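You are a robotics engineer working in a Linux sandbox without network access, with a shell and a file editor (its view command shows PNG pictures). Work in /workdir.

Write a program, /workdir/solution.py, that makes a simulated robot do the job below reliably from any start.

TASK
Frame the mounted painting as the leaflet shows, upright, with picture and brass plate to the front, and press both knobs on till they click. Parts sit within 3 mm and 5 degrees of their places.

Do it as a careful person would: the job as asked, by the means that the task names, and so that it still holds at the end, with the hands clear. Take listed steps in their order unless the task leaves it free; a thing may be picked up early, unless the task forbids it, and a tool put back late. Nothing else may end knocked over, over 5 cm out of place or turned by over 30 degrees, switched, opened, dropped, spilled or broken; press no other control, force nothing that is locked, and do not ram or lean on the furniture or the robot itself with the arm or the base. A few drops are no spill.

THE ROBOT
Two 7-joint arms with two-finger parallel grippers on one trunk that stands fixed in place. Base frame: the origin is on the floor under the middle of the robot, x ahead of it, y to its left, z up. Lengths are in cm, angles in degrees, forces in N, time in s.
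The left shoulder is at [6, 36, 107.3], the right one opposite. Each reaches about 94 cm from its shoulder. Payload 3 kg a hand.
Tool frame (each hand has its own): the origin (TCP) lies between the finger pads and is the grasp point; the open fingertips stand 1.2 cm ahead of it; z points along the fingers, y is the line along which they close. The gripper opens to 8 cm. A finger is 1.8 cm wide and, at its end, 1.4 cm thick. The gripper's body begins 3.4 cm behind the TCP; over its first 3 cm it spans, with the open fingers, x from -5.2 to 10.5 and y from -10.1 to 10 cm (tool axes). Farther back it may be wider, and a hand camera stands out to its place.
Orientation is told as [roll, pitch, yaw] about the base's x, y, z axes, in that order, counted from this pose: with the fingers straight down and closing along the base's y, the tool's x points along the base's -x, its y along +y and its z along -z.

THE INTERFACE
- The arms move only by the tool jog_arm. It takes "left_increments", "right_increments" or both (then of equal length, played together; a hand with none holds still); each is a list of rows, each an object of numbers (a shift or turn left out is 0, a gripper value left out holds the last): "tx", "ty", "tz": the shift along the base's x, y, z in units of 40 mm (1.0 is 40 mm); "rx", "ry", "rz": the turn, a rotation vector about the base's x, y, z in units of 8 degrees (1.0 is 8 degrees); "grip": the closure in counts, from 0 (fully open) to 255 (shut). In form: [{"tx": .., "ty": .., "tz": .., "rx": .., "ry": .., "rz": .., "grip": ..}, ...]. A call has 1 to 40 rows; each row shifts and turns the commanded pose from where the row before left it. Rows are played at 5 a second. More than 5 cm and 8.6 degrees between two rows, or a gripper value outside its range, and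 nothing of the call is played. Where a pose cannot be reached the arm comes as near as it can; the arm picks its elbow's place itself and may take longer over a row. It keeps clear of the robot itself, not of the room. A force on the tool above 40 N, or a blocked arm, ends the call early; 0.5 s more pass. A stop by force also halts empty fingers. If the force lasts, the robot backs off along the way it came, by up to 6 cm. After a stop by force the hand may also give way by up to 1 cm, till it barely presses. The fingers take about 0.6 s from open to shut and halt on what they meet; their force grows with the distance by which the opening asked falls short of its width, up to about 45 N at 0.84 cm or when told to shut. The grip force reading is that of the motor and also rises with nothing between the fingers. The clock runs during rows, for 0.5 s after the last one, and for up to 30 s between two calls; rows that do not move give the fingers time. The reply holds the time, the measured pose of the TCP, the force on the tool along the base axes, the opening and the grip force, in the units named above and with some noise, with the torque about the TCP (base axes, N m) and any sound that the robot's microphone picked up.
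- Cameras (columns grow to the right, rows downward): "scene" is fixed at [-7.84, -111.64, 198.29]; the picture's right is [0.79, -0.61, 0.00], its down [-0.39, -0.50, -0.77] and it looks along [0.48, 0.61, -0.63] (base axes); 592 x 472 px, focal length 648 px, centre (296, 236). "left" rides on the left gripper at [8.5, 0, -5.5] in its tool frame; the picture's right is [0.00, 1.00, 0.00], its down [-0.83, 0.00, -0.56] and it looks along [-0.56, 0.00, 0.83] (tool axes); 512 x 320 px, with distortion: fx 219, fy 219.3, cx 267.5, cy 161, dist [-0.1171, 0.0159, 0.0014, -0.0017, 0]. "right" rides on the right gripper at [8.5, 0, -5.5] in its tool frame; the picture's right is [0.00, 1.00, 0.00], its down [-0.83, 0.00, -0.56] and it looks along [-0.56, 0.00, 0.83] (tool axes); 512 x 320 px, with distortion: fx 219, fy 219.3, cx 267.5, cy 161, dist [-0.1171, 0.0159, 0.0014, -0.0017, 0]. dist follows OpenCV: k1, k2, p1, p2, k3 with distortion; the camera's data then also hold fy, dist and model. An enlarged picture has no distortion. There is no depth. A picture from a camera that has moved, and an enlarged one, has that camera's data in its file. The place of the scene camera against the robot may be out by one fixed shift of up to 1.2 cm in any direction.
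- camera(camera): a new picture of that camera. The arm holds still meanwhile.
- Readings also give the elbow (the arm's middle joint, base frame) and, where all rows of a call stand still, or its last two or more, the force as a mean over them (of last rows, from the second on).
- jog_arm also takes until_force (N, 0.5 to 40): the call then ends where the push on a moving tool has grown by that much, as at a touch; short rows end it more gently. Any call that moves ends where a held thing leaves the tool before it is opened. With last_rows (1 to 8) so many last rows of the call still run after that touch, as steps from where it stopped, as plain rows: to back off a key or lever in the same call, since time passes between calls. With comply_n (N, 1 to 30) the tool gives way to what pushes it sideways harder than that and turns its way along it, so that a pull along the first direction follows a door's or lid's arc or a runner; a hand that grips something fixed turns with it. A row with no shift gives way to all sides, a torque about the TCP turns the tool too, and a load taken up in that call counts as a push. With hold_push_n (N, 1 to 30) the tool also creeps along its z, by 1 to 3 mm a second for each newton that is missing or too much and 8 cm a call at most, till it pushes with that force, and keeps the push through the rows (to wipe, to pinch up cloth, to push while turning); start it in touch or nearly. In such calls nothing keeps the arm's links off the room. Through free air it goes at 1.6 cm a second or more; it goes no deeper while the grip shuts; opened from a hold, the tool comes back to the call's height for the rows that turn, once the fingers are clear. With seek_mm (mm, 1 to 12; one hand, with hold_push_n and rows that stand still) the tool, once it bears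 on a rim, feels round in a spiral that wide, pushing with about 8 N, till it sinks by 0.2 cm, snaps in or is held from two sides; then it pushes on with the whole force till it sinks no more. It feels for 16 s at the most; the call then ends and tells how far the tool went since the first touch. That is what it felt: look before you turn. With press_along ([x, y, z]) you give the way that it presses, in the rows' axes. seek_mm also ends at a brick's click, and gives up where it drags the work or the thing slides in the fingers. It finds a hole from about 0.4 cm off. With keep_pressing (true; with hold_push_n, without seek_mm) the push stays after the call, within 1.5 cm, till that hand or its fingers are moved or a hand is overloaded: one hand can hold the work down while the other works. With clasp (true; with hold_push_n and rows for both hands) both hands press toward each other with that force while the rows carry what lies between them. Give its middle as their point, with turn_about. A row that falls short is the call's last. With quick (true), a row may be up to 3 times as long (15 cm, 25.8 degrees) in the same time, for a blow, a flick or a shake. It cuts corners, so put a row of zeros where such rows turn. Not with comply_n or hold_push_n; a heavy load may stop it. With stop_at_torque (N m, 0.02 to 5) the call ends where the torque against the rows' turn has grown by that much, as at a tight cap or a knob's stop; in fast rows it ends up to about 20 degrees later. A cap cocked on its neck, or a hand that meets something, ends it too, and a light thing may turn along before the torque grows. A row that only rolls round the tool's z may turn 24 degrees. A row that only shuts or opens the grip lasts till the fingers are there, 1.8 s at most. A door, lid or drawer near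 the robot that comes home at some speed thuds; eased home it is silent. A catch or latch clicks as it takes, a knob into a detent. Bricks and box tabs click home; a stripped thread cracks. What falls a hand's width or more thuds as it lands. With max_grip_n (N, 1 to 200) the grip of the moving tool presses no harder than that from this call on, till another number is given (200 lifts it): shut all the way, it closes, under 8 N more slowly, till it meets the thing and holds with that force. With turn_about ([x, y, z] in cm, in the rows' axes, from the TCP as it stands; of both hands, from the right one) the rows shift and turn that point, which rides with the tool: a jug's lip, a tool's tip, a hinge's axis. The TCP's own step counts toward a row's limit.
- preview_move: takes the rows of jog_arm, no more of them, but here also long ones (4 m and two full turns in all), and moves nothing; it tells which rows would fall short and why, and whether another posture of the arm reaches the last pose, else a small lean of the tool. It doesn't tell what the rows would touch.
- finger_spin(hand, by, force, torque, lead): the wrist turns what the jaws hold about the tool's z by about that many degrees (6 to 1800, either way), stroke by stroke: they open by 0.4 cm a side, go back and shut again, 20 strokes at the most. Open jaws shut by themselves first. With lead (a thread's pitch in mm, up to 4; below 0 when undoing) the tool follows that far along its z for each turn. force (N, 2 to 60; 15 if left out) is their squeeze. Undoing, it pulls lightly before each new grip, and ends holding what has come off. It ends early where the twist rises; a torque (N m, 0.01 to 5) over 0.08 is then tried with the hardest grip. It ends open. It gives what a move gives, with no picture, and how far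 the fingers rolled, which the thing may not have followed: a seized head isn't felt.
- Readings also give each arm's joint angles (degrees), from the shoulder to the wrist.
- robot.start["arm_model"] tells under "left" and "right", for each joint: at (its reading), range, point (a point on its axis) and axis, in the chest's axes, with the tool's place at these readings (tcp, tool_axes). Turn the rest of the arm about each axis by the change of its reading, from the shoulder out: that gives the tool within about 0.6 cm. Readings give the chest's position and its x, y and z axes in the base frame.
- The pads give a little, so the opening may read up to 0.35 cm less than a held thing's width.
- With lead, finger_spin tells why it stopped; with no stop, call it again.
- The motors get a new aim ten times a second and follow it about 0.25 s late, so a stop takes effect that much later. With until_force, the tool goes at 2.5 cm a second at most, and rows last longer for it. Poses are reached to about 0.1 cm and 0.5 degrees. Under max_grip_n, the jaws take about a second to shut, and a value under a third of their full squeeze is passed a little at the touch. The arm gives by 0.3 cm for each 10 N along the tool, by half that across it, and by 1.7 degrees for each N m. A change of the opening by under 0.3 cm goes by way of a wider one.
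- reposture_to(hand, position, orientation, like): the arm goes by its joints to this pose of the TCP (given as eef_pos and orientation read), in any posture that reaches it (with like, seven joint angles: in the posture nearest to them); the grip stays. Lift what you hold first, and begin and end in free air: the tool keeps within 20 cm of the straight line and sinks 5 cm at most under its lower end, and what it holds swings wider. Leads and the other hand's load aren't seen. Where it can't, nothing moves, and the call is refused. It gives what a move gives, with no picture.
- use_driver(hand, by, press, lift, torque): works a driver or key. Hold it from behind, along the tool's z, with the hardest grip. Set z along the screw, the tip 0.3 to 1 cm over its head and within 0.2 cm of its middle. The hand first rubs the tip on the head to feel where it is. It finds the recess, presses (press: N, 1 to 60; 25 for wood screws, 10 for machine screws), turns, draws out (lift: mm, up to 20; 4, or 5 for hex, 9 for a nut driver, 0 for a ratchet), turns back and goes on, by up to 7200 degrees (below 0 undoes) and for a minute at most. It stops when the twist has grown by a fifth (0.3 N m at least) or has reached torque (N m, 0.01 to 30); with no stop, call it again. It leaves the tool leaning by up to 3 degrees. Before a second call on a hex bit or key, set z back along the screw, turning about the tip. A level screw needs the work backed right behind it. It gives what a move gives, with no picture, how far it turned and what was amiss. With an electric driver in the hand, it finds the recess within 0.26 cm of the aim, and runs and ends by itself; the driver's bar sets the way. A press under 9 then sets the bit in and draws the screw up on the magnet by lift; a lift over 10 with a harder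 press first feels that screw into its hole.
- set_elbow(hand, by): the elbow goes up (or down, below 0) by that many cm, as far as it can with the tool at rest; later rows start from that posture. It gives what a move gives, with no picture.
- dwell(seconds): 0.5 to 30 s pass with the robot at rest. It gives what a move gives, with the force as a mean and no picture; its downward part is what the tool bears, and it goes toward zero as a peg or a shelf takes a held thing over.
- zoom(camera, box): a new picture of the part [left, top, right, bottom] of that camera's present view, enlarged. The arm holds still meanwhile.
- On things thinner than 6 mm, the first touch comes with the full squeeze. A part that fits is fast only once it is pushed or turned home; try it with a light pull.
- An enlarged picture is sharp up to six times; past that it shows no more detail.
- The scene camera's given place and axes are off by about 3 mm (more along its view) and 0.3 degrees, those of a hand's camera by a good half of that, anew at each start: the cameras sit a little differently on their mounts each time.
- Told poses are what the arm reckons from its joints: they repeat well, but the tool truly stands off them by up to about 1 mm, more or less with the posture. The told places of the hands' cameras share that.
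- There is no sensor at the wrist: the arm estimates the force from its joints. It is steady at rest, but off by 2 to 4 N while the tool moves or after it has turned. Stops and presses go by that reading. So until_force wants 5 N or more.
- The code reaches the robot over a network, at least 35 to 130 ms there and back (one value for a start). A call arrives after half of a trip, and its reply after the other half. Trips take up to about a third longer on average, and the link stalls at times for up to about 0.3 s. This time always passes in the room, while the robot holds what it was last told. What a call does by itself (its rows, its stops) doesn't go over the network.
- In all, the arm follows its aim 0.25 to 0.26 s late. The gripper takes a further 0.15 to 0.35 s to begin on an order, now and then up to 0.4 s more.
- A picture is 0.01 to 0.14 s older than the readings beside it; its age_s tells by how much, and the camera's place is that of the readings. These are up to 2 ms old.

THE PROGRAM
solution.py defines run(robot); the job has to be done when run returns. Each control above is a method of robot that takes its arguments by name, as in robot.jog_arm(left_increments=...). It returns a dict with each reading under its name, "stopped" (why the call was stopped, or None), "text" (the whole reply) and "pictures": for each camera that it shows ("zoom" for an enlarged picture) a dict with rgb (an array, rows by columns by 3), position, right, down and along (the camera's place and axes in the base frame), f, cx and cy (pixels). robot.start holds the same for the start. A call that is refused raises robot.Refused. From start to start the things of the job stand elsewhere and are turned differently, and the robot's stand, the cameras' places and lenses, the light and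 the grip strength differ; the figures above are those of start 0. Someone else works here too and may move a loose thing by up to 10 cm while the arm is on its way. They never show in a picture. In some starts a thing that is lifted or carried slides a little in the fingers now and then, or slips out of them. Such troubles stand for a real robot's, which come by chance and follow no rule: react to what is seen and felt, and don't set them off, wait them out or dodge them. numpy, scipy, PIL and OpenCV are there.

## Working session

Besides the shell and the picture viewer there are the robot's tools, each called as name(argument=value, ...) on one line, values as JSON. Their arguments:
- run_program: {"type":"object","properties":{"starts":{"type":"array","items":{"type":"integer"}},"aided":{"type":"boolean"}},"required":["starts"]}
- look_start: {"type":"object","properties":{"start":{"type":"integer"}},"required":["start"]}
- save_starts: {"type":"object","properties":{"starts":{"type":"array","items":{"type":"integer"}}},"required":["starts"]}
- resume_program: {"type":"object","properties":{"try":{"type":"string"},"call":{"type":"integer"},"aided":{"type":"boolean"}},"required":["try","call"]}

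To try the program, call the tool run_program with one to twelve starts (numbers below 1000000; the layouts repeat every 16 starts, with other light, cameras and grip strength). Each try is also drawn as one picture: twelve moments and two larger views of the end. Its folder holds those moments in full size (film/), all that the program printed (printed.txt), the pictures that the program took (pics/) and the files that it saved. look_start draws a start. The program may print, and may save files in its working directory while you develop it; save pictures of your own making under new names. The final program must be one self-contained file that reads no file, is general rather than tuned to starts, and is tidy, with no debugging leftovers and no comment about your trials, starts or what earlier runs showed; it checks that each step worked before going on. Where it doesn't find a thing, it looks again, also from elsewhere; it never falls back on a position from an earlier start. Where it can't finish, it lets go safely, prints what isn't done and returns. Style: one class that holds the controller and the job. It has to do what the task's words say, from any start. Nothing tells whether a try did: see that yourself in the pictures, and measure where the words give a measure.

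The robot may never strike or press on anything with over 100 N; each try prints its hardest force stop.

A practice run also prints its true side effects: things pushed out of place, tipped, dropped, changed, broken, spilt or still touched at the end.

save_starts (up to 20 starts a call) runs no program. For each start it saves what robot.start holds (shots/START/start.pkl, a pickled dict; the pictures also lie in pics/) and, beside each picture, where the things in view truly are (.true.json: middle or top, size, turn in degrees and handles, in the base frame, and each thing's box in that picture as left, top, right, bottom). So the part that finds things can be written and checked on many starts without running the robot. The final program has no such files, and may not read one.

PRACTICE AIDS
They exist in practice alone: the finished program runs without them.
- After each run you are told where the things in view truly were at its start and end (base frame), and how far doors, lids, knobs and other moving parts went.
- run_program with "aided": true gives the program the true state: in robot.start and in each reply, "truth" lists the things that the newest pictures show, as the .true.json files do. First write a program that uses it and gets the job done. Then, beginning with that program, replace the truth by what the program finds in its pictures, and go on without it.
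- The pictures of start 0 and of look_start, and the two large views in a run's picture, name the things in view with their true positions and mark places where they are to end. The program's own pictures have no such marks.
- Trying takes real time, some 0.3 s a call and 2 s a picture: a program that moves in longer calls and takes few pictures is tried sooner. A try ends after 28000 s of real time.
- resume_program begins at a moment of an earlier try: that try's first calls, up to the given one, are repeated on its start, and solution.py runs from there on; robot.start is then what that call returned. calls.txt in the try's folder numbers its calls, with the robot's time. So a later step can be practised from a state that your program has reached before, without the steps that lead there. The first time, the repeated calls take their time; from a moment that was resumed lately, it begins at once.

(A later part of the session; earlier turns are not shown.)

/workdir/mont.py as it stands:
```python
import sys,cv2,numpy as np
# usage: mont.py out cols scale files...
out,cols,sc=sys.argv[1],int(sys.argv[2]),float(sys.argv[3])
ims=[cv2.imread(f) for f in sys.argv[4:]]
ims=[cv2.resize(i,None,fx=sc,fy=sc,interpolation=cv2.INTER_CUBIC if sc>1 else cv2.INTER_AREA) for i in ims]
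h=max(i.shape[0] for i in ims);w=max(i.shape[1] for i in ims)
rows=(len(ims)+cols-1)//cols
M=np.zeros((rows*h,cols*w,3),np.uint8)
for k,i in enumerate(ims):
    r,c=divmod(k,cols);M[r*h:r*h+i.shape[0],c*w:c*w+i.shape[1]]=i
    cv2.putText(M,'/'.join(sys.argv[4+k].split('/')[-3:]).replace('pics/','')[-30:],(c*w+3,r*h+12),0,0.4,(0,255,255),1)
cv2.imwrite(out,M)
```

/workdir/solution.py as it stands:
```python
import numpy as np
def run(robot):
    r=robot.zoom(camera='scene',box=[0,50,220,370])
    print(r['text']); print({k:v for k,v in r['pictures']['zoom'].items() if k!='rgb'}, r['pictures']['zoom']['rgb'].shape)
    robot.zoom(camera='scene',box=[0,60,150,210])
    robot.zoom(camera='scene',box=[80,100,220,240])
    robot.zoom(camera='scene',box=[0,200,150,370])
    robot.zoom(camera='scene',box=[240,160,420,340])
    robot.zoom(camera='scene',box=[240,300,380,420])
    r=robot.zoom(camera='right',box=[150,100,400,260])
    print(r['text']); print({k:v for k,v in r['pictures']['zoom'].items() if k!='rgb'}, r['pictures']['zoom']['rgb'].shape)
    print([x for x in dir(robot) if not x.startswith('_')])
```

View /tmp/m.png

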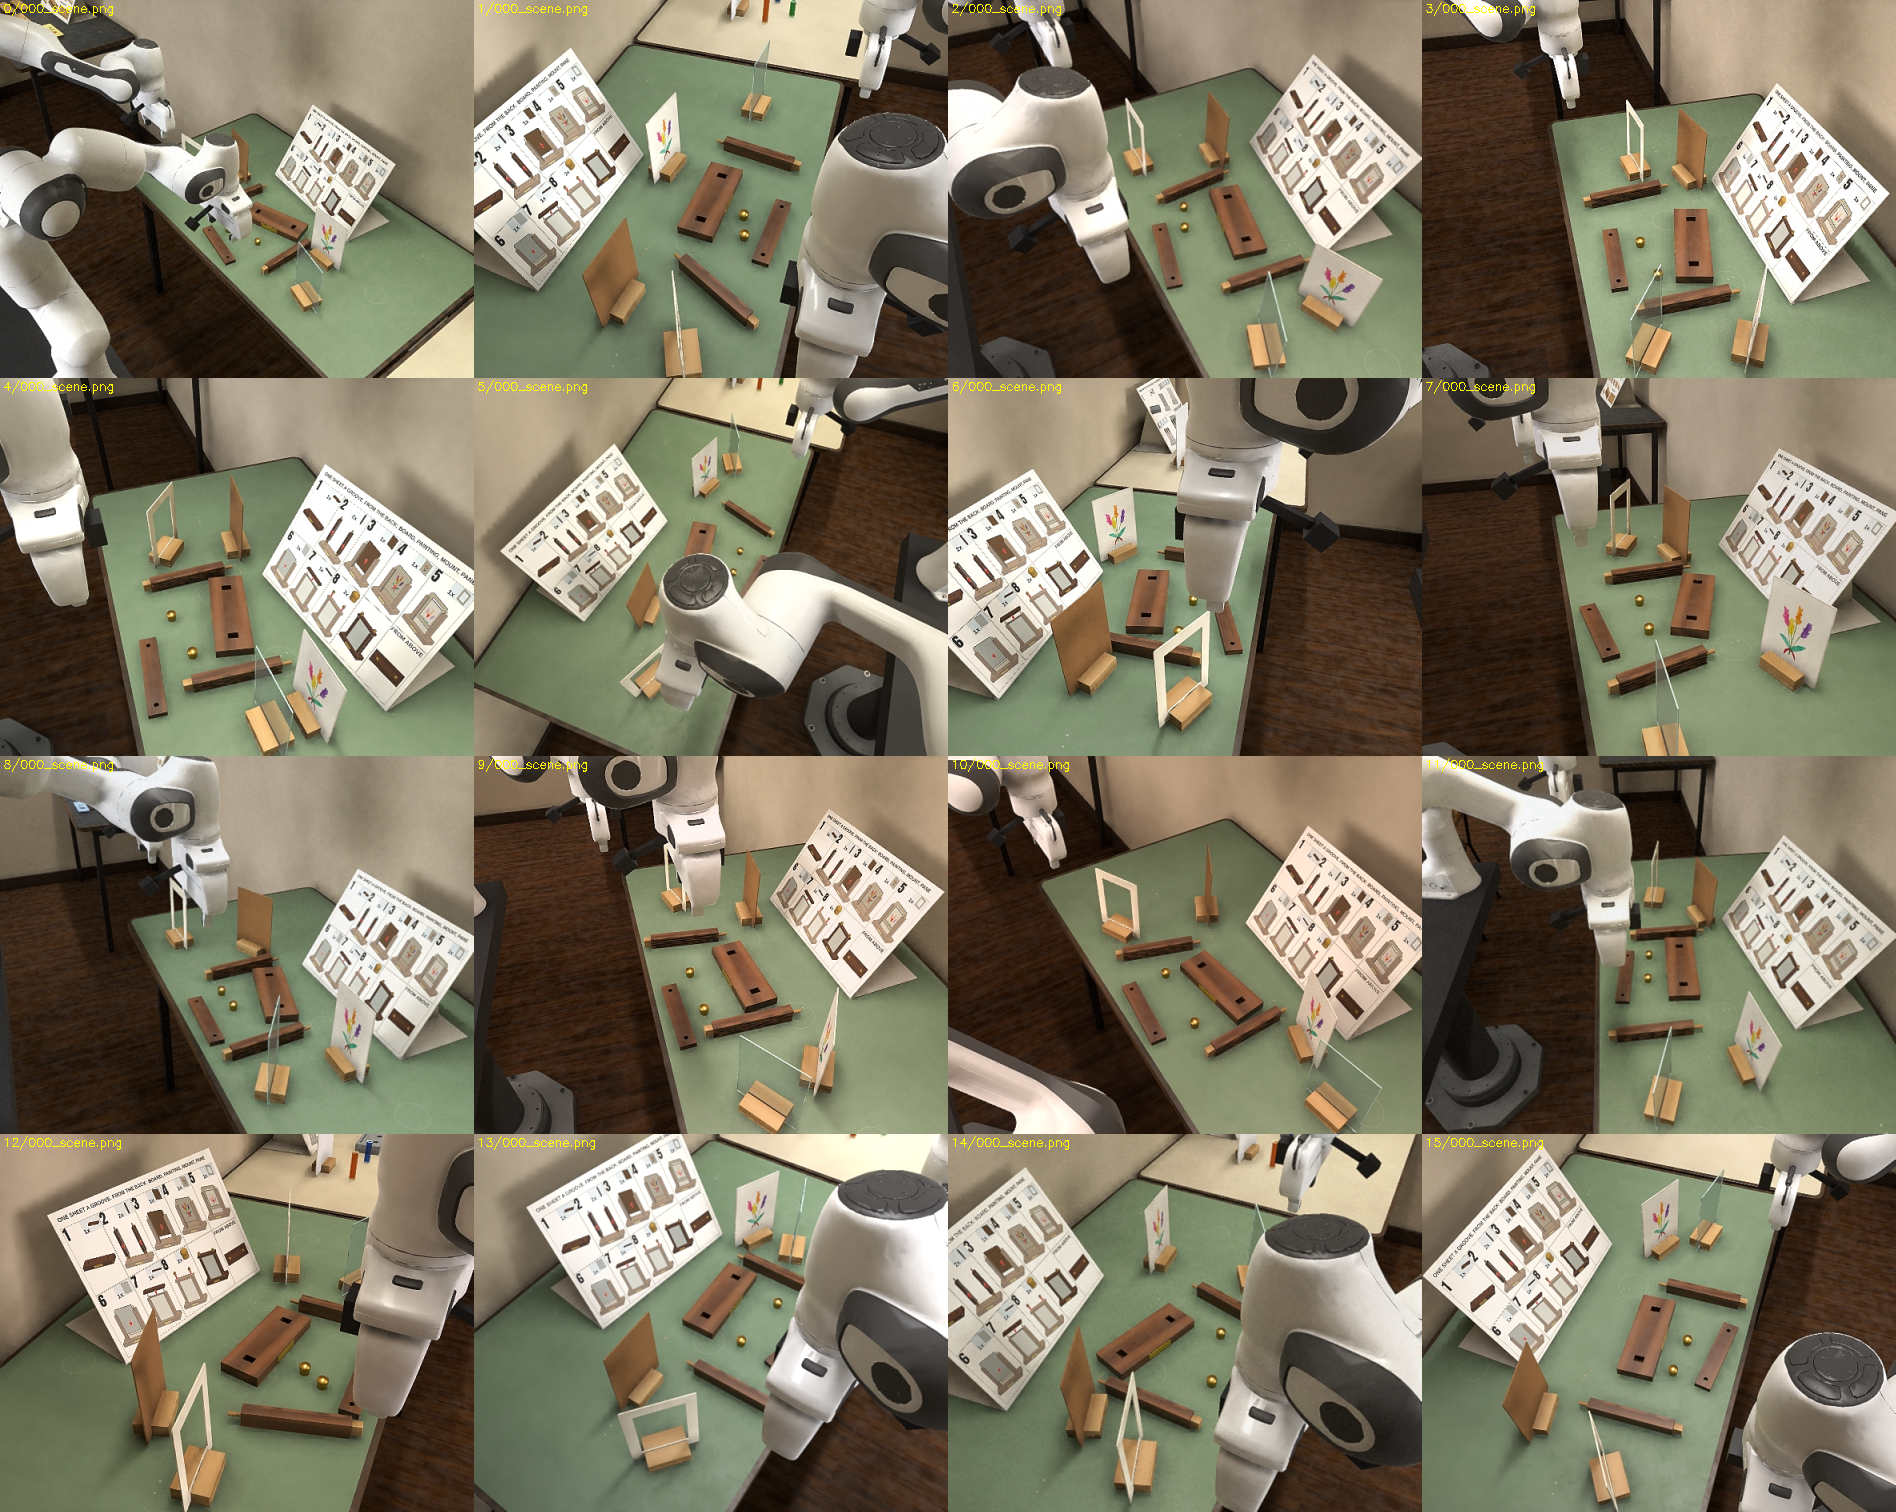

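```bash
mkdir -p /workdir/dev; cd /workdir/dev; cat > base0.py <<'E'
import numpy as np, cv2, pickle, time
from scipy.spatial.transform import Rotation as Rot
DOWN=np.diag([-1.,1.,-1.])
CAM=np.array([8.5,0,-5.5]); ALONG=np.array([-0.5608,0,0.8279])
def rot(ax,deg):
    a=np.zeros(3)
    if isinstance(ax,str): a['xyz'.index(ax)]=1
    else: a=np.array(ax,float)/np.linalg.norm(ax)
    return Rot.from_rotvec(a*np.radians(deg)).as_matrix()
def ori(r,p,y): return Rot.from_euler('xyz',[r,p,y],degrees=True).as_matrix()@DOWN
def proj(pic,P):
    d=np.atleast_2d(P)-pic['position']
    x=d@pic['right']/(d@pic['along']); y=d@pic['down']/(d@pic['along'])
    if 'dist' in pic:
        k1,k2,p1,p2,k3=pic['dist']; r2=x*x+y*y; g=1+k1*r2+k2*r2*r2
        x,y=x*g+2*p1*x*y+p2*(r2+2*x*x), y*g+p1*(r2+2*y*y)+2*p2*x*y
    return np.c_[x*pic['f']+pic['cx'],y*pic.get('fy',pic['f'])+pic['cy']]
class B:
    def __init__(s,robot):
        s.robot=robot; s.r=robot.start; s.n=0
        s.K={h:robot.start['pictures'][h] for h in('left','right') if h in robot.start.get('pictures',{})}
    def call(s,name,**k):
        r=getattr(s.robot,name)(**k); s.n+=1
        if 'left_eef_pos' in r: s.r=r
        return r
    def pose(s,h): return np.array(s.r[h+'_eef_pos']),ori(*s.r[h+'_orientation'])
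    def show(s,h,tag=''):
        r=s.r
        print(s.n,tag,h,r['time'],r[h+'_eef_pos'],r[h+'_orientation'],'F',r[h+'_force'],'T',r[h+'_ft_torque'],'w',r[h+'_grip_width'],r[h+'_finger_force'],'q',r[h+'_joint angles'],'STOP' if r['stopped'] else '',r['stopped'] or '')
        ex=[l for l in r['text'].split('\n') if not l.startswith(('left_','right_','time','chest'))]
        if ex: print('    ',ex)
    def move(s,h,p=None,R=None,step=3.0,ang=7.0,grip=None,tag='',hold=0,**k):
        p0,R0=s.pose(h)
        p=p0 if p is None else np.array(p,float); R=R0 if R is None else R
        v=Rot.from_matrix(R@R0.T).as_rotvec(degrees=True); d=p-p0
        n=int(max(1,np.ceil(np.linalg.norm(d)/step),np.ceil(np.linalg.norm(v)/ang)))
        row=dict(zip(('tx','ty','tz','rx','ry','rz'),map(float,np.r_[d/4,v/8]/n)))
        if grip is not None: row['grip']=grip
        rows=[row]*n+[{}]*hold
        for i in range(0,len(rows),40):
            r=s.call('jog_arm',**{h+'_increments':rows[i:i+40]},**k)
            if r['stopped']: break
        s.show(h,tag or 'move'); return r
    def rel(s,h,d,**k): return s.move(h,s.pose(h)[0]+d,**k)
    def grip(s,h,g,**k):
        s.call('jog_arm',**{h+'_increments':[{'grip':g}]},**k); s.show(h,'grip')
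    def campic(s,h):
        p,R=s.pose(h); K=dict(s.K[h])
        K.update(position=p+R@CAM,right=R[:,1],along=R@ALONG,down=R@np.cross(ALONG,[0,1,0])); return K
    def zoom(s,h,P,half):
        K=s.campic(h); u=proj(K,P)[0]; a=half/np.linalg.norm(P-K['position'])*K['f']
        a=max(a,26)
        r=s.call('zoom',camera=h,box=[int(max(0,u[0]-a*1.6)),int(max(0,u[1]-a)),int(min(512,u[0]+a*1.6)),int(min(320,u[1]+a))])
        print(s.n,'zoom',h,P); return r['pictures']['zoom']
    def look(s,h,P,R,D,**k):
        return s.move(h,np.array(P)-D*R@ALONG-R@CAM,R,**k)
    def truth(s,name):
        return [t for t in s.robot.start['truth'] if t['name']==name]
E
cat > e1.py <<'E'
def run(robot):
    s=B(robot); h='right'
    print(type(robot.start['truth']), str(robot.start['truth'])[:600])
    s.move('left',[45,35,112])
    # plinth from above
    P=np.array([79.8,-15.3,77.4]); u=rot('z',-103)[:,0]
    R=ori(0,-20,0)
    for sg in(1,-1):
        Q=P+sg*7*u
        s.move(h,Q+[0,0,10],ori(0,0,0)); s.zoom(h,Q,2.5)
    s.move(h,P+[-2,0,20],ori(0,0,0)); s.zoom(h,P,8)
    # post tenon end
    C=np.array([76.4,-30.7,76.6]); a=rot('z',-5)[:,0]
    s.move(h,[58,-30,100],ori(0,0,0))
    s.look(h,C-9*a,ori(0,-25,0),22); s.zoom(h,C-9*a,2.5)
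    s.look(h,C-9*a,ori(0,25,0),22); s.zoom(h,C-9*a,2.5)
    s.call('camera',camera='scene')
    Rr=np.array([60.4,-24.8,76.4]); u=rot('z',-95)[:,0]
    s.look(h,Rr,ori(0,20,0),26); s.zoom(h,Rr,7);s.zoom(h,Rr+7*u,2.5)
    K=np.array([69.3,-22.5,76.1]); s.look(h,K,ori(0,-20,0),18); s.zoom(h,K,2)
    s.move(h,[60,-30,100],ori(0,0,0))
    # pick post
    s.move(h,C+[0,0,10]-2*a,ori(0,0,-5))
    s.move(h,C+[0,0,0.3]-2*a,until_force=10)
    s.grip(h,255)
    s.call('camera',camera='right')
    s.rel(h,[0,0,10]); s.call('dwell',seconds=1); s.show(h)
    s.move(h,[60,-20,110],ori(0,0,0))
    s.move(h,[55,-5,110],ori(0,0,90)); s.call('camera',camera='scene')
    p,R=s.pose(h); E=p+np.array([0,11.5,0])
    s.move('left',[50,40,112],ori(0,0,-90))
    s.look('left',E,ori(0,-50,-90),20); s.zoom('left',E,2.5)
    s.call('camera',camera='scene')
    s.move('left',[50,45,120],ori(0,0,-90))
    s.move(h,[55,-5,110],ori(0,0,0));s.move(h,[55,-5,110],ori(0,0,-90)); E=p+np.array([0,7.5,0])
    s.look('left',E,ori(0,-50,-90),22); s.zoom('left',E,2.5)
    s.move('left',[50,45,120],ori(0,0,-90))
E
cat base0.py e1.py > ../solution.py
```

```text
(no output)
```

run_program(starts=[4], aided=true)

```text
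start 4: the program ran to its end; ended at 61 s after 38 calls; force stops 0; side effects: fr post1 is still touched; picture: runs/004_start4/film.png
truly, at the start (base frame, cm): frame plinth middle [79.8, -15.3, 76.2], turned -103.0 degrees; grooved post middle [74.3, -1.4, 76.6], turned -91.0 degrees; grooved post middle [76.4, -30.7, 76.6], turned -95.0 degrees; clear pane middle [77.7, -42.9, 84.5], turned -87.0 degrees; window mount middle [71.5, 9.4, 84.5], turned -130.0 degrees; mounted painting middle [86.3, -42.4, 84.5], turned -86.0 degrees; backing board middle [89.0, 6.3, 84.5], turned -97.0 degrees; top rail middle [60.4, -24.8, 75.7], turned -95.0 degrees; brass knob middle [67.5, -11.5, 76.1], turned -115.0 degrees; brass knob middle [69.3, -22.5, 76.1], turned -87.0 degrees; slotted block middle [71.4, 9.5, 76.3], turned -130.0 degrees; slotted block middle [77.9, -42.9, 76.3], turned -87.0 degrees
truly, at the end (base frame, cm): frame plinth middle [79.8, -15.3, 76.2], turned -103.0 degrees; grooved post middle [74.3, -1.4, 76.6], turned -91.0 degrees; grooved post middle [54.9, -13.5, 109.8], turned 180.0 degrees; clear pane middle [78.0, -42.8, 84.5], turned -87.0 degrees; window mount middle [71.5, 9.4, 84.5], turned -130.0 degrees; mounted painting middle [86.3, -42.4, 84.5], turned -86.0 degrees; backing board middle [89.0, 6.3, 84.5], turned -97.0 degrees; top rail middle [60.4, -24.8, 75.7], turned -95.0 degrees; brass knob middle [67.5, -11.5, 76.1], turned -115.0 degrees; brass knob middle [69.3, -22.5, 76.1], turned -87.0 degrees; slotted block middle [71.4, 9.5, 76.3], turned -130.0 degrees
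 [-0.09, 0.12, 0.05] w 2.18 27.0 q [-3.4, 38.2, 9.2, 94.3, -7.5, 48.3, 13.7]  
     ["right joints allow a turn about the tool's z of: [130.0, -250.0]"]
25  right 31.6 [74.42, -30.58, 86.79] [0.1, 0.2, -4.8] F [2.7, 0.9, 1.5] T [-0.12, 0.4, -0.03] w 2.18 27.0 q [-3.4, 38.2, 9.2, 94.3, -7.5, 48.2, 13.7]  
26 move right 34.3 [59.96, -19.98, 109.97] [-0.1, -0.2, -0.3] F [0.4, -0.3, 0.4] T [-0.03, 0.28, -0.03] w 2.18 26.9 q [1.1, 1.4, 15.6, 112.6, -0.6, 65.9, 17.3]  
     ["right joints allow a turn about the tool's z of: [100.0, -220.0]"]
27 move right 37.5 [55.07, -5.0, 109.99] [-0.2, 0.3, 90.3] F [1.7, 0.9, 2.2] T [0.03, 0.07, -0.25] w 2.18 27.0 q [8.8, 4.9, 24.4, 108.7, -2.5, 66.9, -56.2]  
     ["right joints allow a turn about the tool's z of: [170.0, -150.0]"]
29 move left 40.7 [50.1, 40.08, 111.96] [-0.1, 0.1, -90.1] F [-0.6, -0.1, -3.0] T [-0.08, 0.05, 0.15] w 8.0 0.0 q [26.8, -23.1, -28.5, 132.4, -11.8, 68.6, -85.6]  
     ["left joints allow a turn about the tool's z of: [160.0, -220.0]"]
30 move left 43.2 [55.05, 16.59, 115.02] [0.0, -50.0, -89.7] F [-1.2, 2.0, -2.1] T [-0.25, 0.05, 0.34] w 8.0 0.0 q [46.3, -12.6, -36.0, 126.9, 48.4, 62.4, -102.6]  
     ["left joints allow a turn about the tool's z of: [170.0, -220.0]"]
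31 zoom left [ 55.07   6.5  109.99]
33 move left 46.0 [50.01, 45.09, 120.0] [-0.1, -0.2, -89.9] F [-0.8, 0.1, -1.1] T [0.01, 0.0, 0.21] w 8.0 0.1 q [25.9, -24.1, -31.1, 120.5, -12.1, 80.7, -90.8]  
     ["left joints allow a turn about the tool's z of: [160.0, -220.0]"]
34 move right 49.4 [54.94, -5.03, 110.01] [-0.1, -0.1, 0.5] F [0.3, -1.2, 0.0] T [0.06, 0.03, 0.02] w 2.18 27.0 q [12.0, 4.5, 20.9, 108.9, -1.9, 66.8, 33.2]  
     ["right joints allow a turn about the tool's z of: [80.0, -240.0]"]
35 move right 55.1 [54.91, -4.98, 110.02] [0.2, 0.1, -90.1] F [-1.2, -0.9, -1.0] T [0.05, -0.01, 0.02] w 2.18 27.6 q [107.5, 41.0, -93.2, 106.3, 41.8, 79.6, 94.4]  
     ["right joints allow a turn about the tool's z of: [30.0, -320.0]"]
36 move left 57.9 [55.05, 14.71, 115.24] [-0.3, -50.1, -89.9] F [-0.5, 1.1, -2.7] T [-0.31, 0.16, 0.17] w 8.0 0.1 q [48.0, -11.6, -35.6, 126.0, 49.3, 61.7, -101.6]  
     ["left joints allow a turn about the tool's z of: [180.0, -220.0]"]
37 zoom left [ 55.07   2.5  109.99]
38 move left 60.8 [49.99, 44.93, 119.97] [0.2, -0.2, -90.0] F [0.3, -1.0, -2.0] T [0.03, 0.22, 0.1] w 8.0 0.0 q [26.4, -24.5, -31.3, 120.9, -12.4, 80.4, -90.5]  
     ["left joints allow a turn about the tool's z of: [160.0, -220.0]"]
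```

```bash
cd /workdir; head -60 runs/004_start4/printed.txt | cut -c1-260; ls runs/004_start4/pics/*.png | tr '\n' ' '; python3 mont.py /tmp/m.png 3 1.25 runs/004_start4/pics/*zoom.png
```

```text
<class 'list'> [{'name': 'frame plinth', 'centre': [79.8, -15.3, 76.2], 'size': [21.0, 8.0, 2.4], 'yaw': -103.0, 'tilt': 0, 'foot_top_z': [75.0, 77.4]}, {'name': 'grooved post', 'centre': [74.3, -1.4, 76.6], 'size': [2.2, 3.2, 22.0], 'yaw': -91.0, 'tilt': 90, 
1 move left 2.2 [44.96, 35.0, 111.98] [-0.1, 0.0, -0.1] F [1.4, -1.7, -0.7] T [0.22, 0.04, 0.1] w 8.0 0.1 q [10.7, -30.3, -8.1, 141.0, -4.2, 69.0, 5.1]  
     ["left joints allow a turn about the tool's z of: [270.0, -170.0]"]
2 move right 5.3 [78.14, -22.19, 87.44] [0.0, 0.1, 0.0] F [-1.3, -1.1, 2.2] T [0.12, -0.06, -0.07] w 8.0 0.1 q [7.8, 46.2, 4.1, 78.7, -3.6, 55.4, 12.7]  
     ["right joints allow a turn about the tool's z of: [120.0, -240.0]"]
3 zoom right [ 78.22534262 -22.12059045  77.4       ]
4 move right 7.1 [81.47, -8.51, 87.33] [-0.1, 0.0, -0.1] F [-3.9, 0.2, 0.8] T [-0.11, -0.3, 0.29] w 8.0 0.3 q [18.3, 68.3, 4.4, 38.7, -4.3, 73.2, 21.3]  
     ["right joints allow a turn about the tool's z of: [100.0, -240.0]"]
5 zoom right [81.37465738 -8.47940955 77.4       ]
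6 move right 8.8 [77.78, -15.25, 97.31] [0.1, 0.0, 0.0] F [-0.8, 1.1, 2.7] T [-0.21, -0.17, 0.18] w 8.0 0.1 q [12.9, 42.2, 4.7, 70.6, -3.4, 67.4, 17.7]  
     ["right joints allow a turn about the tool's z of: [110.0, -240.0]"]
7 zoom right [ 79.8 -15.3  77.4]
8 move right 11.2 [57.93, -30.02, 100.08] [0.1, -0.1, 0.0] F [-1.4, 0.3, 1.8] T [-0.04, -0.07, 0.1] w 8.0 0.0 q [4.3, 0.5, 2.3, 129.0, 0.0, 50.4, 6.5]  
     ["right joints allow a turn about the tool's z of: [110.0, -210.0]"]
9 move right 12.8 [58.61, -29.94, 86.51] [-0.2, -25.0, -0.1] F [-2.7, 0.3, 1.2] T [-0.23, -0.32, 0.14] w 8.0 0.0 q [19.9, 16.3, -16.9, 145.1, -23.5, -6.1, 28.8]  
     ["right joints allow a turn about the tool's z of: [170.0, -280.0]"]
10 zoom right [ 67.43424772 -29.91559832  76.6       ]
11 move right 15.2 [69.39, -29.93, 89.66] [0.2, 25.2, 0.2] F [-1.0, 0.9, 1.2] T [-0.22, -0.05, 0.21] w 8.0 0.0 q [-3.1, 42.9, 10.8, 79.0, -4.4, 83.8, 7.8]  
     ["right joints allow a turn about the tool's z of: [120.0, -240.0]"]
12 zoom right [ 67.43424772 -29.91559832  76.6       ]
14 move right 16.9 [60.08, -24.77, 93.63] [0.0, 19.7, 0.0] F [-1.9, 0.3, 0.4] T [-0.22, -0.14, 0.09] w 8.0 0.0 q [-2.1, 21.2, 13.8, 108.7, -1.1, 70.1, 12.2]  
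     ["right joints allow a turn about the tool's z of: [110.0, -250.0]"]
15 zoom right [ 60.4 -24.8  76.4]
16 zoom right [ 59.7899098  -31.77336289  76.4       ]
17 move right 18.8 [64.63, -22.47, 84.39] [-0.1, -20.0, 0.0] F [-3.4, 0.2, 2.1] T [-0.14, -0.21, 0.03] w 8.0 0.0 q [12.7, 25.8, -2.0, 127.9, -24.4, 7.3, 34.8]  
     ["right joints allow a turn about the tool's z of: [150.0, -270.0]"]
18 zoom right [ 69.3 -22.5  76.1]
19 move right 20.7 [59.98, -30.06, 99.93] [0.2, 0.1, -0.1] F [-1.4, 1.2, 0.1] T [-0.38, -0.18, 0.08] w 8.0 0.1 q [-5.7, 4.1, 12.0, 124.8, -0.7, 51.4, 6.9]  
     ["right joints allow a turn about the tool's z of: [110.0, -210.0]"]
20 move right 22.6 [74.46, -30.51, 86.74] [0.1, 0.1, -4.8] F [-3.4, 1.4, 0.8] T [-0.29, -0.36, 0.22] w 8.0 0.0 q [-2.5, 38.3, 8.2, 94.2, -6.7, 48.1, 13.3]  
     ["right joints allow a turn about the tool's z of: [130.0, -250.0]"]
21 move right 27.1 [74.42, -30.6, 76.85] [0.1, 0.1, -4.8] F [0.1, 0.8, 2.7] T [-0.19, 0.12, 0.08] w 8.0 0.0 q [-2.6, 48.9, 8.0, 92.0, -9.3, 39.7, 14.7]  
     ["right joints allow a turn about the tool's z of: [130.0, -250.0]"]
22 grip right 28.6 [74.34, -30.6, 76.84] [0.0, 0.0, -4.8] F [1.0, 0.1, 1.9] T [0.04, 0.21, 0.07] w 2.18 26.7 q [-2.5, 48.8, 8.0, 92.2, -9.3, 39.6, 14.8]  
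     ["right joints allow a turn about the tool's z of: [130.0, -250.0]"]
24 move right 30.0 [74.42, -30.6, 86.76] [0.1, 0.2, -4.8] F [0.2, 1.0, 0.1] T [-0.09, 0.12, 0.05] w 2.18 27.0 q [-3.4, 38.2, 9.2, 94.3, -7.5, 48.3, 13.7]  
     ["right joints allow a turn about the tool's z of: [130.0, -250.0]"]
25  right 31.6 [74.42, -30.58, 86.79] [0.1, 0.2, -4.8] F [2.7, 0.9, 1.5] T [-0.12, 0.4, -0.03] w 2.18 27.0 q [-3.4, 38.2, 9.2, 94.3, -7.5, 48.2, 13.7]  
26 move right 34.3 [59.96, -19.98, 109.97] [-0.1, -0.2, -0.3] F [0.4, -0.3, 0.4] T [-0.03, 0.28, -0.03] w 2.18 26.9 q [1.1, 1.4, 15.6, 112.6, -0.6, 65.9, 17.3]  
     ["right joints allow a turn about the tool's z of: [100.0, -220.0]"]
27 move right 37.5 [55.07, -5.0, 109.99] [-0.2, 0.3, 90.3] F [1.7, 0.9, 2.2] T [0.03, 0.07, -0.25] w 2.18 27.0 q [8.8, 4.9, 24.4, 108.7, -2.5, 66.9, -56.2]  
     ["right joints allow a turn about the tool's z of: [170.0, -150.0]"]
29 move left 40.7 [50.1, 40.08, 111.96] [-0.1, 0.1, -90.1] F [-0.6, -0.1, -3.0] T [-0.08, 0.05, 0.15] w 8.0 0.0 q [26.8, -23.1, -28.5, 132.4, -11.8, 68.6, -85.6]  
     ["left joints allow a turn about the tool's z of: [160.0, -220.0]"]
30 move left 43.2 [55.05, 16.59, 115.02] [0.0, -50.0, -89.7] F [-1.2, 2.0, -2.1] T [-0.25, 0.05, 0.34] w 8.0 0.0 q [46.3, -12.6, -36.0, 126.9, 48.4, 62.4, -102.6]  
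     ["left joints allow a turn about the tool's z of: [170.0, -220.0]"]
31 zoom left [ 55.07   6.5  109.99]
33 move left 46.0 [50.01, 45.09, 120.0] [-0.1, -0.2, -89.9] F [-0.8, 0.1, -1.1] T [0.01, 0.0, 0.21] w 8.0 0.1 q [25.9, -24.1, -31.1, 120.5, -12.1, 80.7, -90.8]  
     ["left joints allow a turn about the tool's z of: [160.0, -220.0]"]
34 move right 49.4 [54.94, -5.03, 110.01] [-0.1, -0.1, 0.5] F [0.3, -1.2, 0.0] T [0.06, 0.03, 0.02] w 2.18 27.0 q [12.0, 4.5, 20.9, 108.9, -1.9, 66.8, 33.2]  
     ["right joints allow a turn about the tool's z of: [80.0, -240.0]"]
35 move right 55.1 [54.91, -4.98, 110.02] [0.2, 0.1, -90.1] F [-1.2, -0.9, -1.0] T [0.05, -0.01, 0.02] w 2.18 27.6 q [107.5, 41.0, -93.2, 106.3, 41.8, 79.6, 94.4]  
     ["right joints allow a turn about the tool's z of: [30.0, -320.0]"]
36 move left 57.9 [55.05, 14.71, 115.24] [-0.3, -50.1, -89.9] F [-0.5, 1.1, -2.7] T [-0.31, 0.16, 0.17] w 8.0 0.1 q [48.0, -11.6, -35.6, 126.0, 49.3, 61.7, -101.6]  
     ["left joints allow a turn about the tool's z of: [180.0, -220.0]"]
37 zoom left [ 55.07   2.5  109.99]
38 move left 60.8 [49.99, 44.93, 119.97] [0.2, -0.2, -90.0] F [0.3, -1.0, -2.0] T [0.03, 0.22, 0.1] w 8.0 0.0 q [26.4, -24.5, -31.3, 120.9, -12.4, 80.4, -90.5]  
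     ["left joints allow a turn about the tool's z of: [160.0, -220.0]"]
runs/004_start4/pics/000_left.png runs/004_start4/pics/000_right.png runs/004_start4/pics/000_scene.png runs/004_start4/pics/004_zoom.png runs/004_start4/pics/006_zoom.png runs/004_start4/pics/008_zoom.png runs/004_start4/pics/012_zoom.png runs/004_start4/pics/014_zoom.png runs/004_start4/pics/015_scene.png runs/004_start4/pics/017_zoom.png runs/004_start4/pics/018_zoom.png runs/004_start4/pics/020_zoom.png runs/004_start4/pics/027_right.png runs/004_start4/pics/033_scene.png runs/004_start4/pics/037_zoom.png runs/004_start4/pics/038_scene.png runs/004_start4/pics/045_zoom.png 
```

View /tmp/m.png

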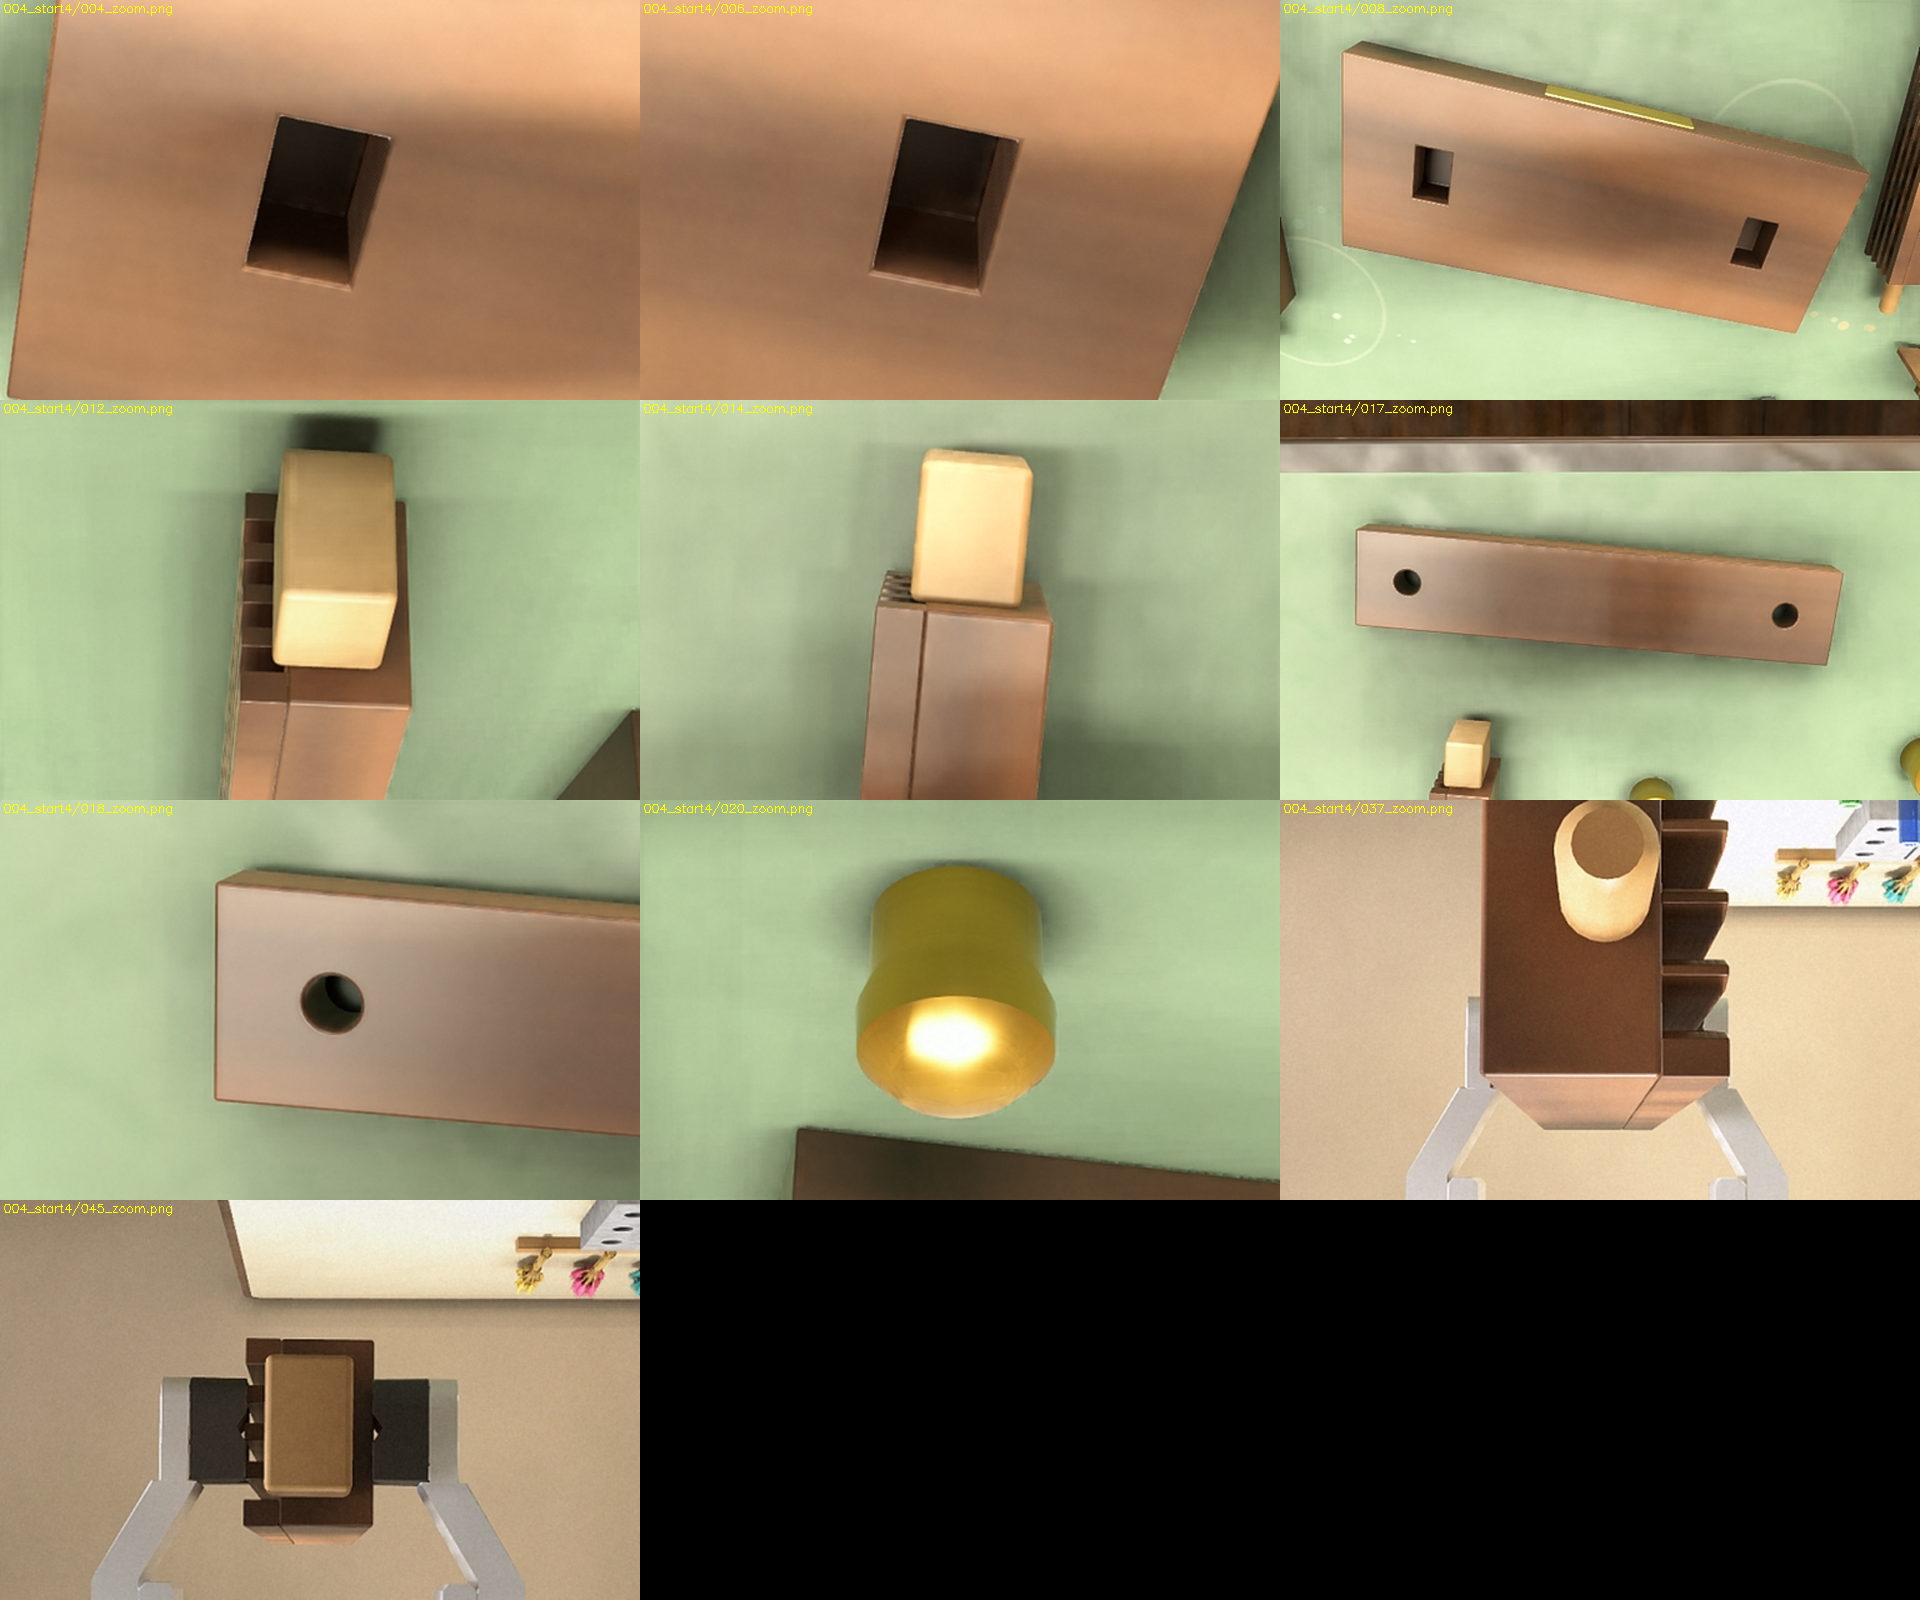

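```bash
cd /workdir/dev; cat > tl.py <<'E'
import json,sys,numpy as np,cv2
from base0 import *
np.set_printoptions(precision=3,suppress=True,linewidth=160)
def load(f):
    d=json.load(open(f.replace('.png','.json')))
    d={k:(np.array(v,float) if isinstance(v,list) else v) for k,v in d.items()}
    d['rgb']=cv2.imread(f)[:,:,::-1].copy(); return d
def ray(p,uv):
    uv=np.atleast_2d(np.array(uv,float))
    return (uv[:,:1]-p['cx'])/p['f']*p['right']+(uv[:,1:]-p['cy'])/p['f']*p['down']+p['along']
def onplane(p,uv,P,n=(0,0,1)):
    if np.isscalar(P): P=np.array([0,0,P])
    d=ray(p,uv); n=np.array(n,float); return p['position']+d*(((P-p['position'])@n)/(d@n))[:,None]
E
python3 - <<'E'
from tl import *
D='../runs/004_start4/pics/'
def m(n,pts,k,P,nn=(0,0,1)):
    p=load(D+n+'_zoom.png'); return onplane(p,(np.array(pts,float)-[640*(k%3),400*(k//3)])/1.25,P,nn)
Rp=rot('z',-103); C=np.array([79.8,-15.3,77.4])
print('sock',(m('004',[(278,114),(394,137),(353,290),(243,269)],0,77.4)-C)@Rp)
print((m('006',[(904,115),(1023,139),(982,296),(869,273)],1,77.4)-C)@Rp)
print('plinth',(m('008',[(1343,52),(1869,175),(1795,333),(1343,245),(1415,145),(1454,153),(1449,205),(1413,199),(1747,217),(1779,225),(1761,269),(1731,262),(1545,94),(1693,128)],2,77.4)-C)@Rp)
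Rp=rot('z',-95); C=np.array([60.4,-24.8,76.4])
print('rail',(m('017',[(1356,530),(1843,573),(1826,665),(1356,625),(1407,582),(1785,615)],5,76.4)-C)@Rp)
print('hole',(m('018',[(300,1002),(365,1004),(332,971),(333,1035),(216,884),(215,1100)],6,76.4)-C)@Rp)
C=np.array([76.4,-30.7,76.6]);Rp=rot('z',-5)
print('post top',(m('014',[(876,608),(926,613),(1053,623)],4,78.2)-C)@Rp)
print('tenon top',(m('014',[(922,458),(1033,468),(911,598),(1022,605)],4,77.6)-C)@Rp)
print('post top',(m('012',[(240,701),(288,702),(411,708)],3,78.2)-C)@Rp)
print('tenon top',(m('012',[(274,592),(398,596),(273,666),(381,668)],3,77.6)-C)@Rp)
C=np.array([54.91,-4.98,110.02])
for y in (-2.0,):
  print('tenon end',m('045',[(264,1355),(354,1355),(354,1497),(264,1497)],9,np.array([0,4.0,0]),(0,1,0))-C)
print('shoulder',m('045',[(246,1338),(374,1341),(373,1525),(243,1525),(280,1525),(243,1501),(246,1364),(247,1386),(247,1401),(247,1423),(247,1439),(246,1462),(246,1477)],9,np.array([0,2.0,0]),(0,1,0))-C)
C=np.array([55.07,-5.0,109.99])
print('top',m('037',[(1482,1076),(1661,1076),(1730,1076),(1730,1038),(1728,975),(1728,964),(1727,903),(1727,891),(1727,831),(1727,821)],8,np.array([0,5.6,0]),(0,1,0))-C)
print('dowel',m('037',[(1571,845),(1644,845),(1607,878),(1554,850),(1659,850)],8,np.array([0,8.0,0]),(0,1,0))-C)
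E
cd ..; python3 mont.py /tmp/m.png 2 1.3 runs/004_start4/pics/{015_scene,033_scene,038_scene,027_right}.png
```

```text
sock [[ 7.781 -0.966  0.   ]
 [ 6.328 -0.985  0.   ]
 [ 6.284  1.293  0.   ]
 [ 7.761  1.301  0.   ]]
[[-6.051 -1.015  0.   ]
 [-7.52  -1.03   0.   ]
 [-7.56   1.269  0.   ]
 [-6.06   1.257  0.   ]]
plinth [[ 10.556  -3.727   0.   ]
 [-10.129  -3.802   0.   ]
 [-10.173   4.005   0.   ]
 [ 10.519   4.148   0.   ]
 [  7.785  -0.899   0.   ]
 [  6.261  -0.927   0.   ]
 [  6.249   1.297   0.   ]
 [  7.719   1.369   0.   ]
 [ -5.963  -0.984   0.   ]
 [ -7.404  -0.947   0.   ]
 [ -7.41    1.188   0.   ]
 [ -6.01    1.16    0.   ]
 [  3.148  -3.941   0.   ]
 [ -2.653  -3.989   0.   ]]
rail [[ 8.807 -1.7    0.   ]
 [-8.564 -1.656  0.   ]
 [-8.529  1.84   0.   ]
 [ 8.8    1.801  0.   ]
 [ 6.978  0.028  0.   ]
 [-6.73   0.07   0.   ]]
hole [[ 7.474  0.054  0.   ]
 [ 6.448 -0.003  0.   ]
 [ 6.979 -0.492  0.   ]
 [ 6.942  0.548  0.   ]
 [ 8.803 -1.718  0.   ]
 [ 8.811  1.792  0.   ]]
post top [[-9.047 -1.143  1.6  ]
 [-9.039 -0.534  1.6  ]
 [-9.051  1.013  1.6  ]]
tenon top [[-10.863  -0.75    1.   ]
 [-10.86    0.623   1.   ]
 [ -9.113  -0.741   1.   ]
 [ -9.146   0.647   1.   ]]
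post top [[-9.157 -1.078  1.6  ]
 [-9.185 -0.481  1.6  ]
 [-9.165  1.066  1.6  ]]
tenon top [[-10.818  -0.766   1.   ]
 [-10.86    0.702   1.   ]
 [ -9.006  -0.668   1.   ]
 [ -9.079   0.706   1.   ]]
tenon end [[-0.504  8.98  -0.476]
 [ 0.597  8.98  -0.479]
 [ 0.599  8.98   1.259]
 [-0.493  8.98   1.262]]
shoulder [[-0.819  6.98  -0.968]
 [ 0.903  6.98  -0.933]
 [ 0.89   6.98   1.538]
 [-0.84   6.98   1.543]
 [-0.348  6.98   1.542]
 [-0.843  6.98   1.224]
 [-0.817  6.98  -0.616]
 [-0.801  6.98  -0.319]
 [-0.799  6.98  -0.116]
 [-0.797  6.98   0.18 ]
 [-0.796  6.98   0.395]
 [-0.807  6.98   0.703]
 [-0.805  6.98   0.904]]
top [[-1.504 10.6    0.907]
 [ 0.835 10.6    0.907]
 [ 1.737 10.6    0.907]
 [ 1.741 10.6    0.409]
 [ 1.722 10.6   -0.423]
 [ 1.723 10.6   -0.568]
 [ 1.717 10.6   -1.381]
 [ 1.718 10.6   -1.542]
 [ 1.725 10.6   -2.349]
 [ 1.726 10.6   -2.484]]
dowel [[-0.31  13.    -1.671]
 [ 0.546 13.    -1.671]
 [ 0.112 13.    -1.279]
 [-0.509 13.    -1.611]
 [ 0.721 13.    -1.612]]
```

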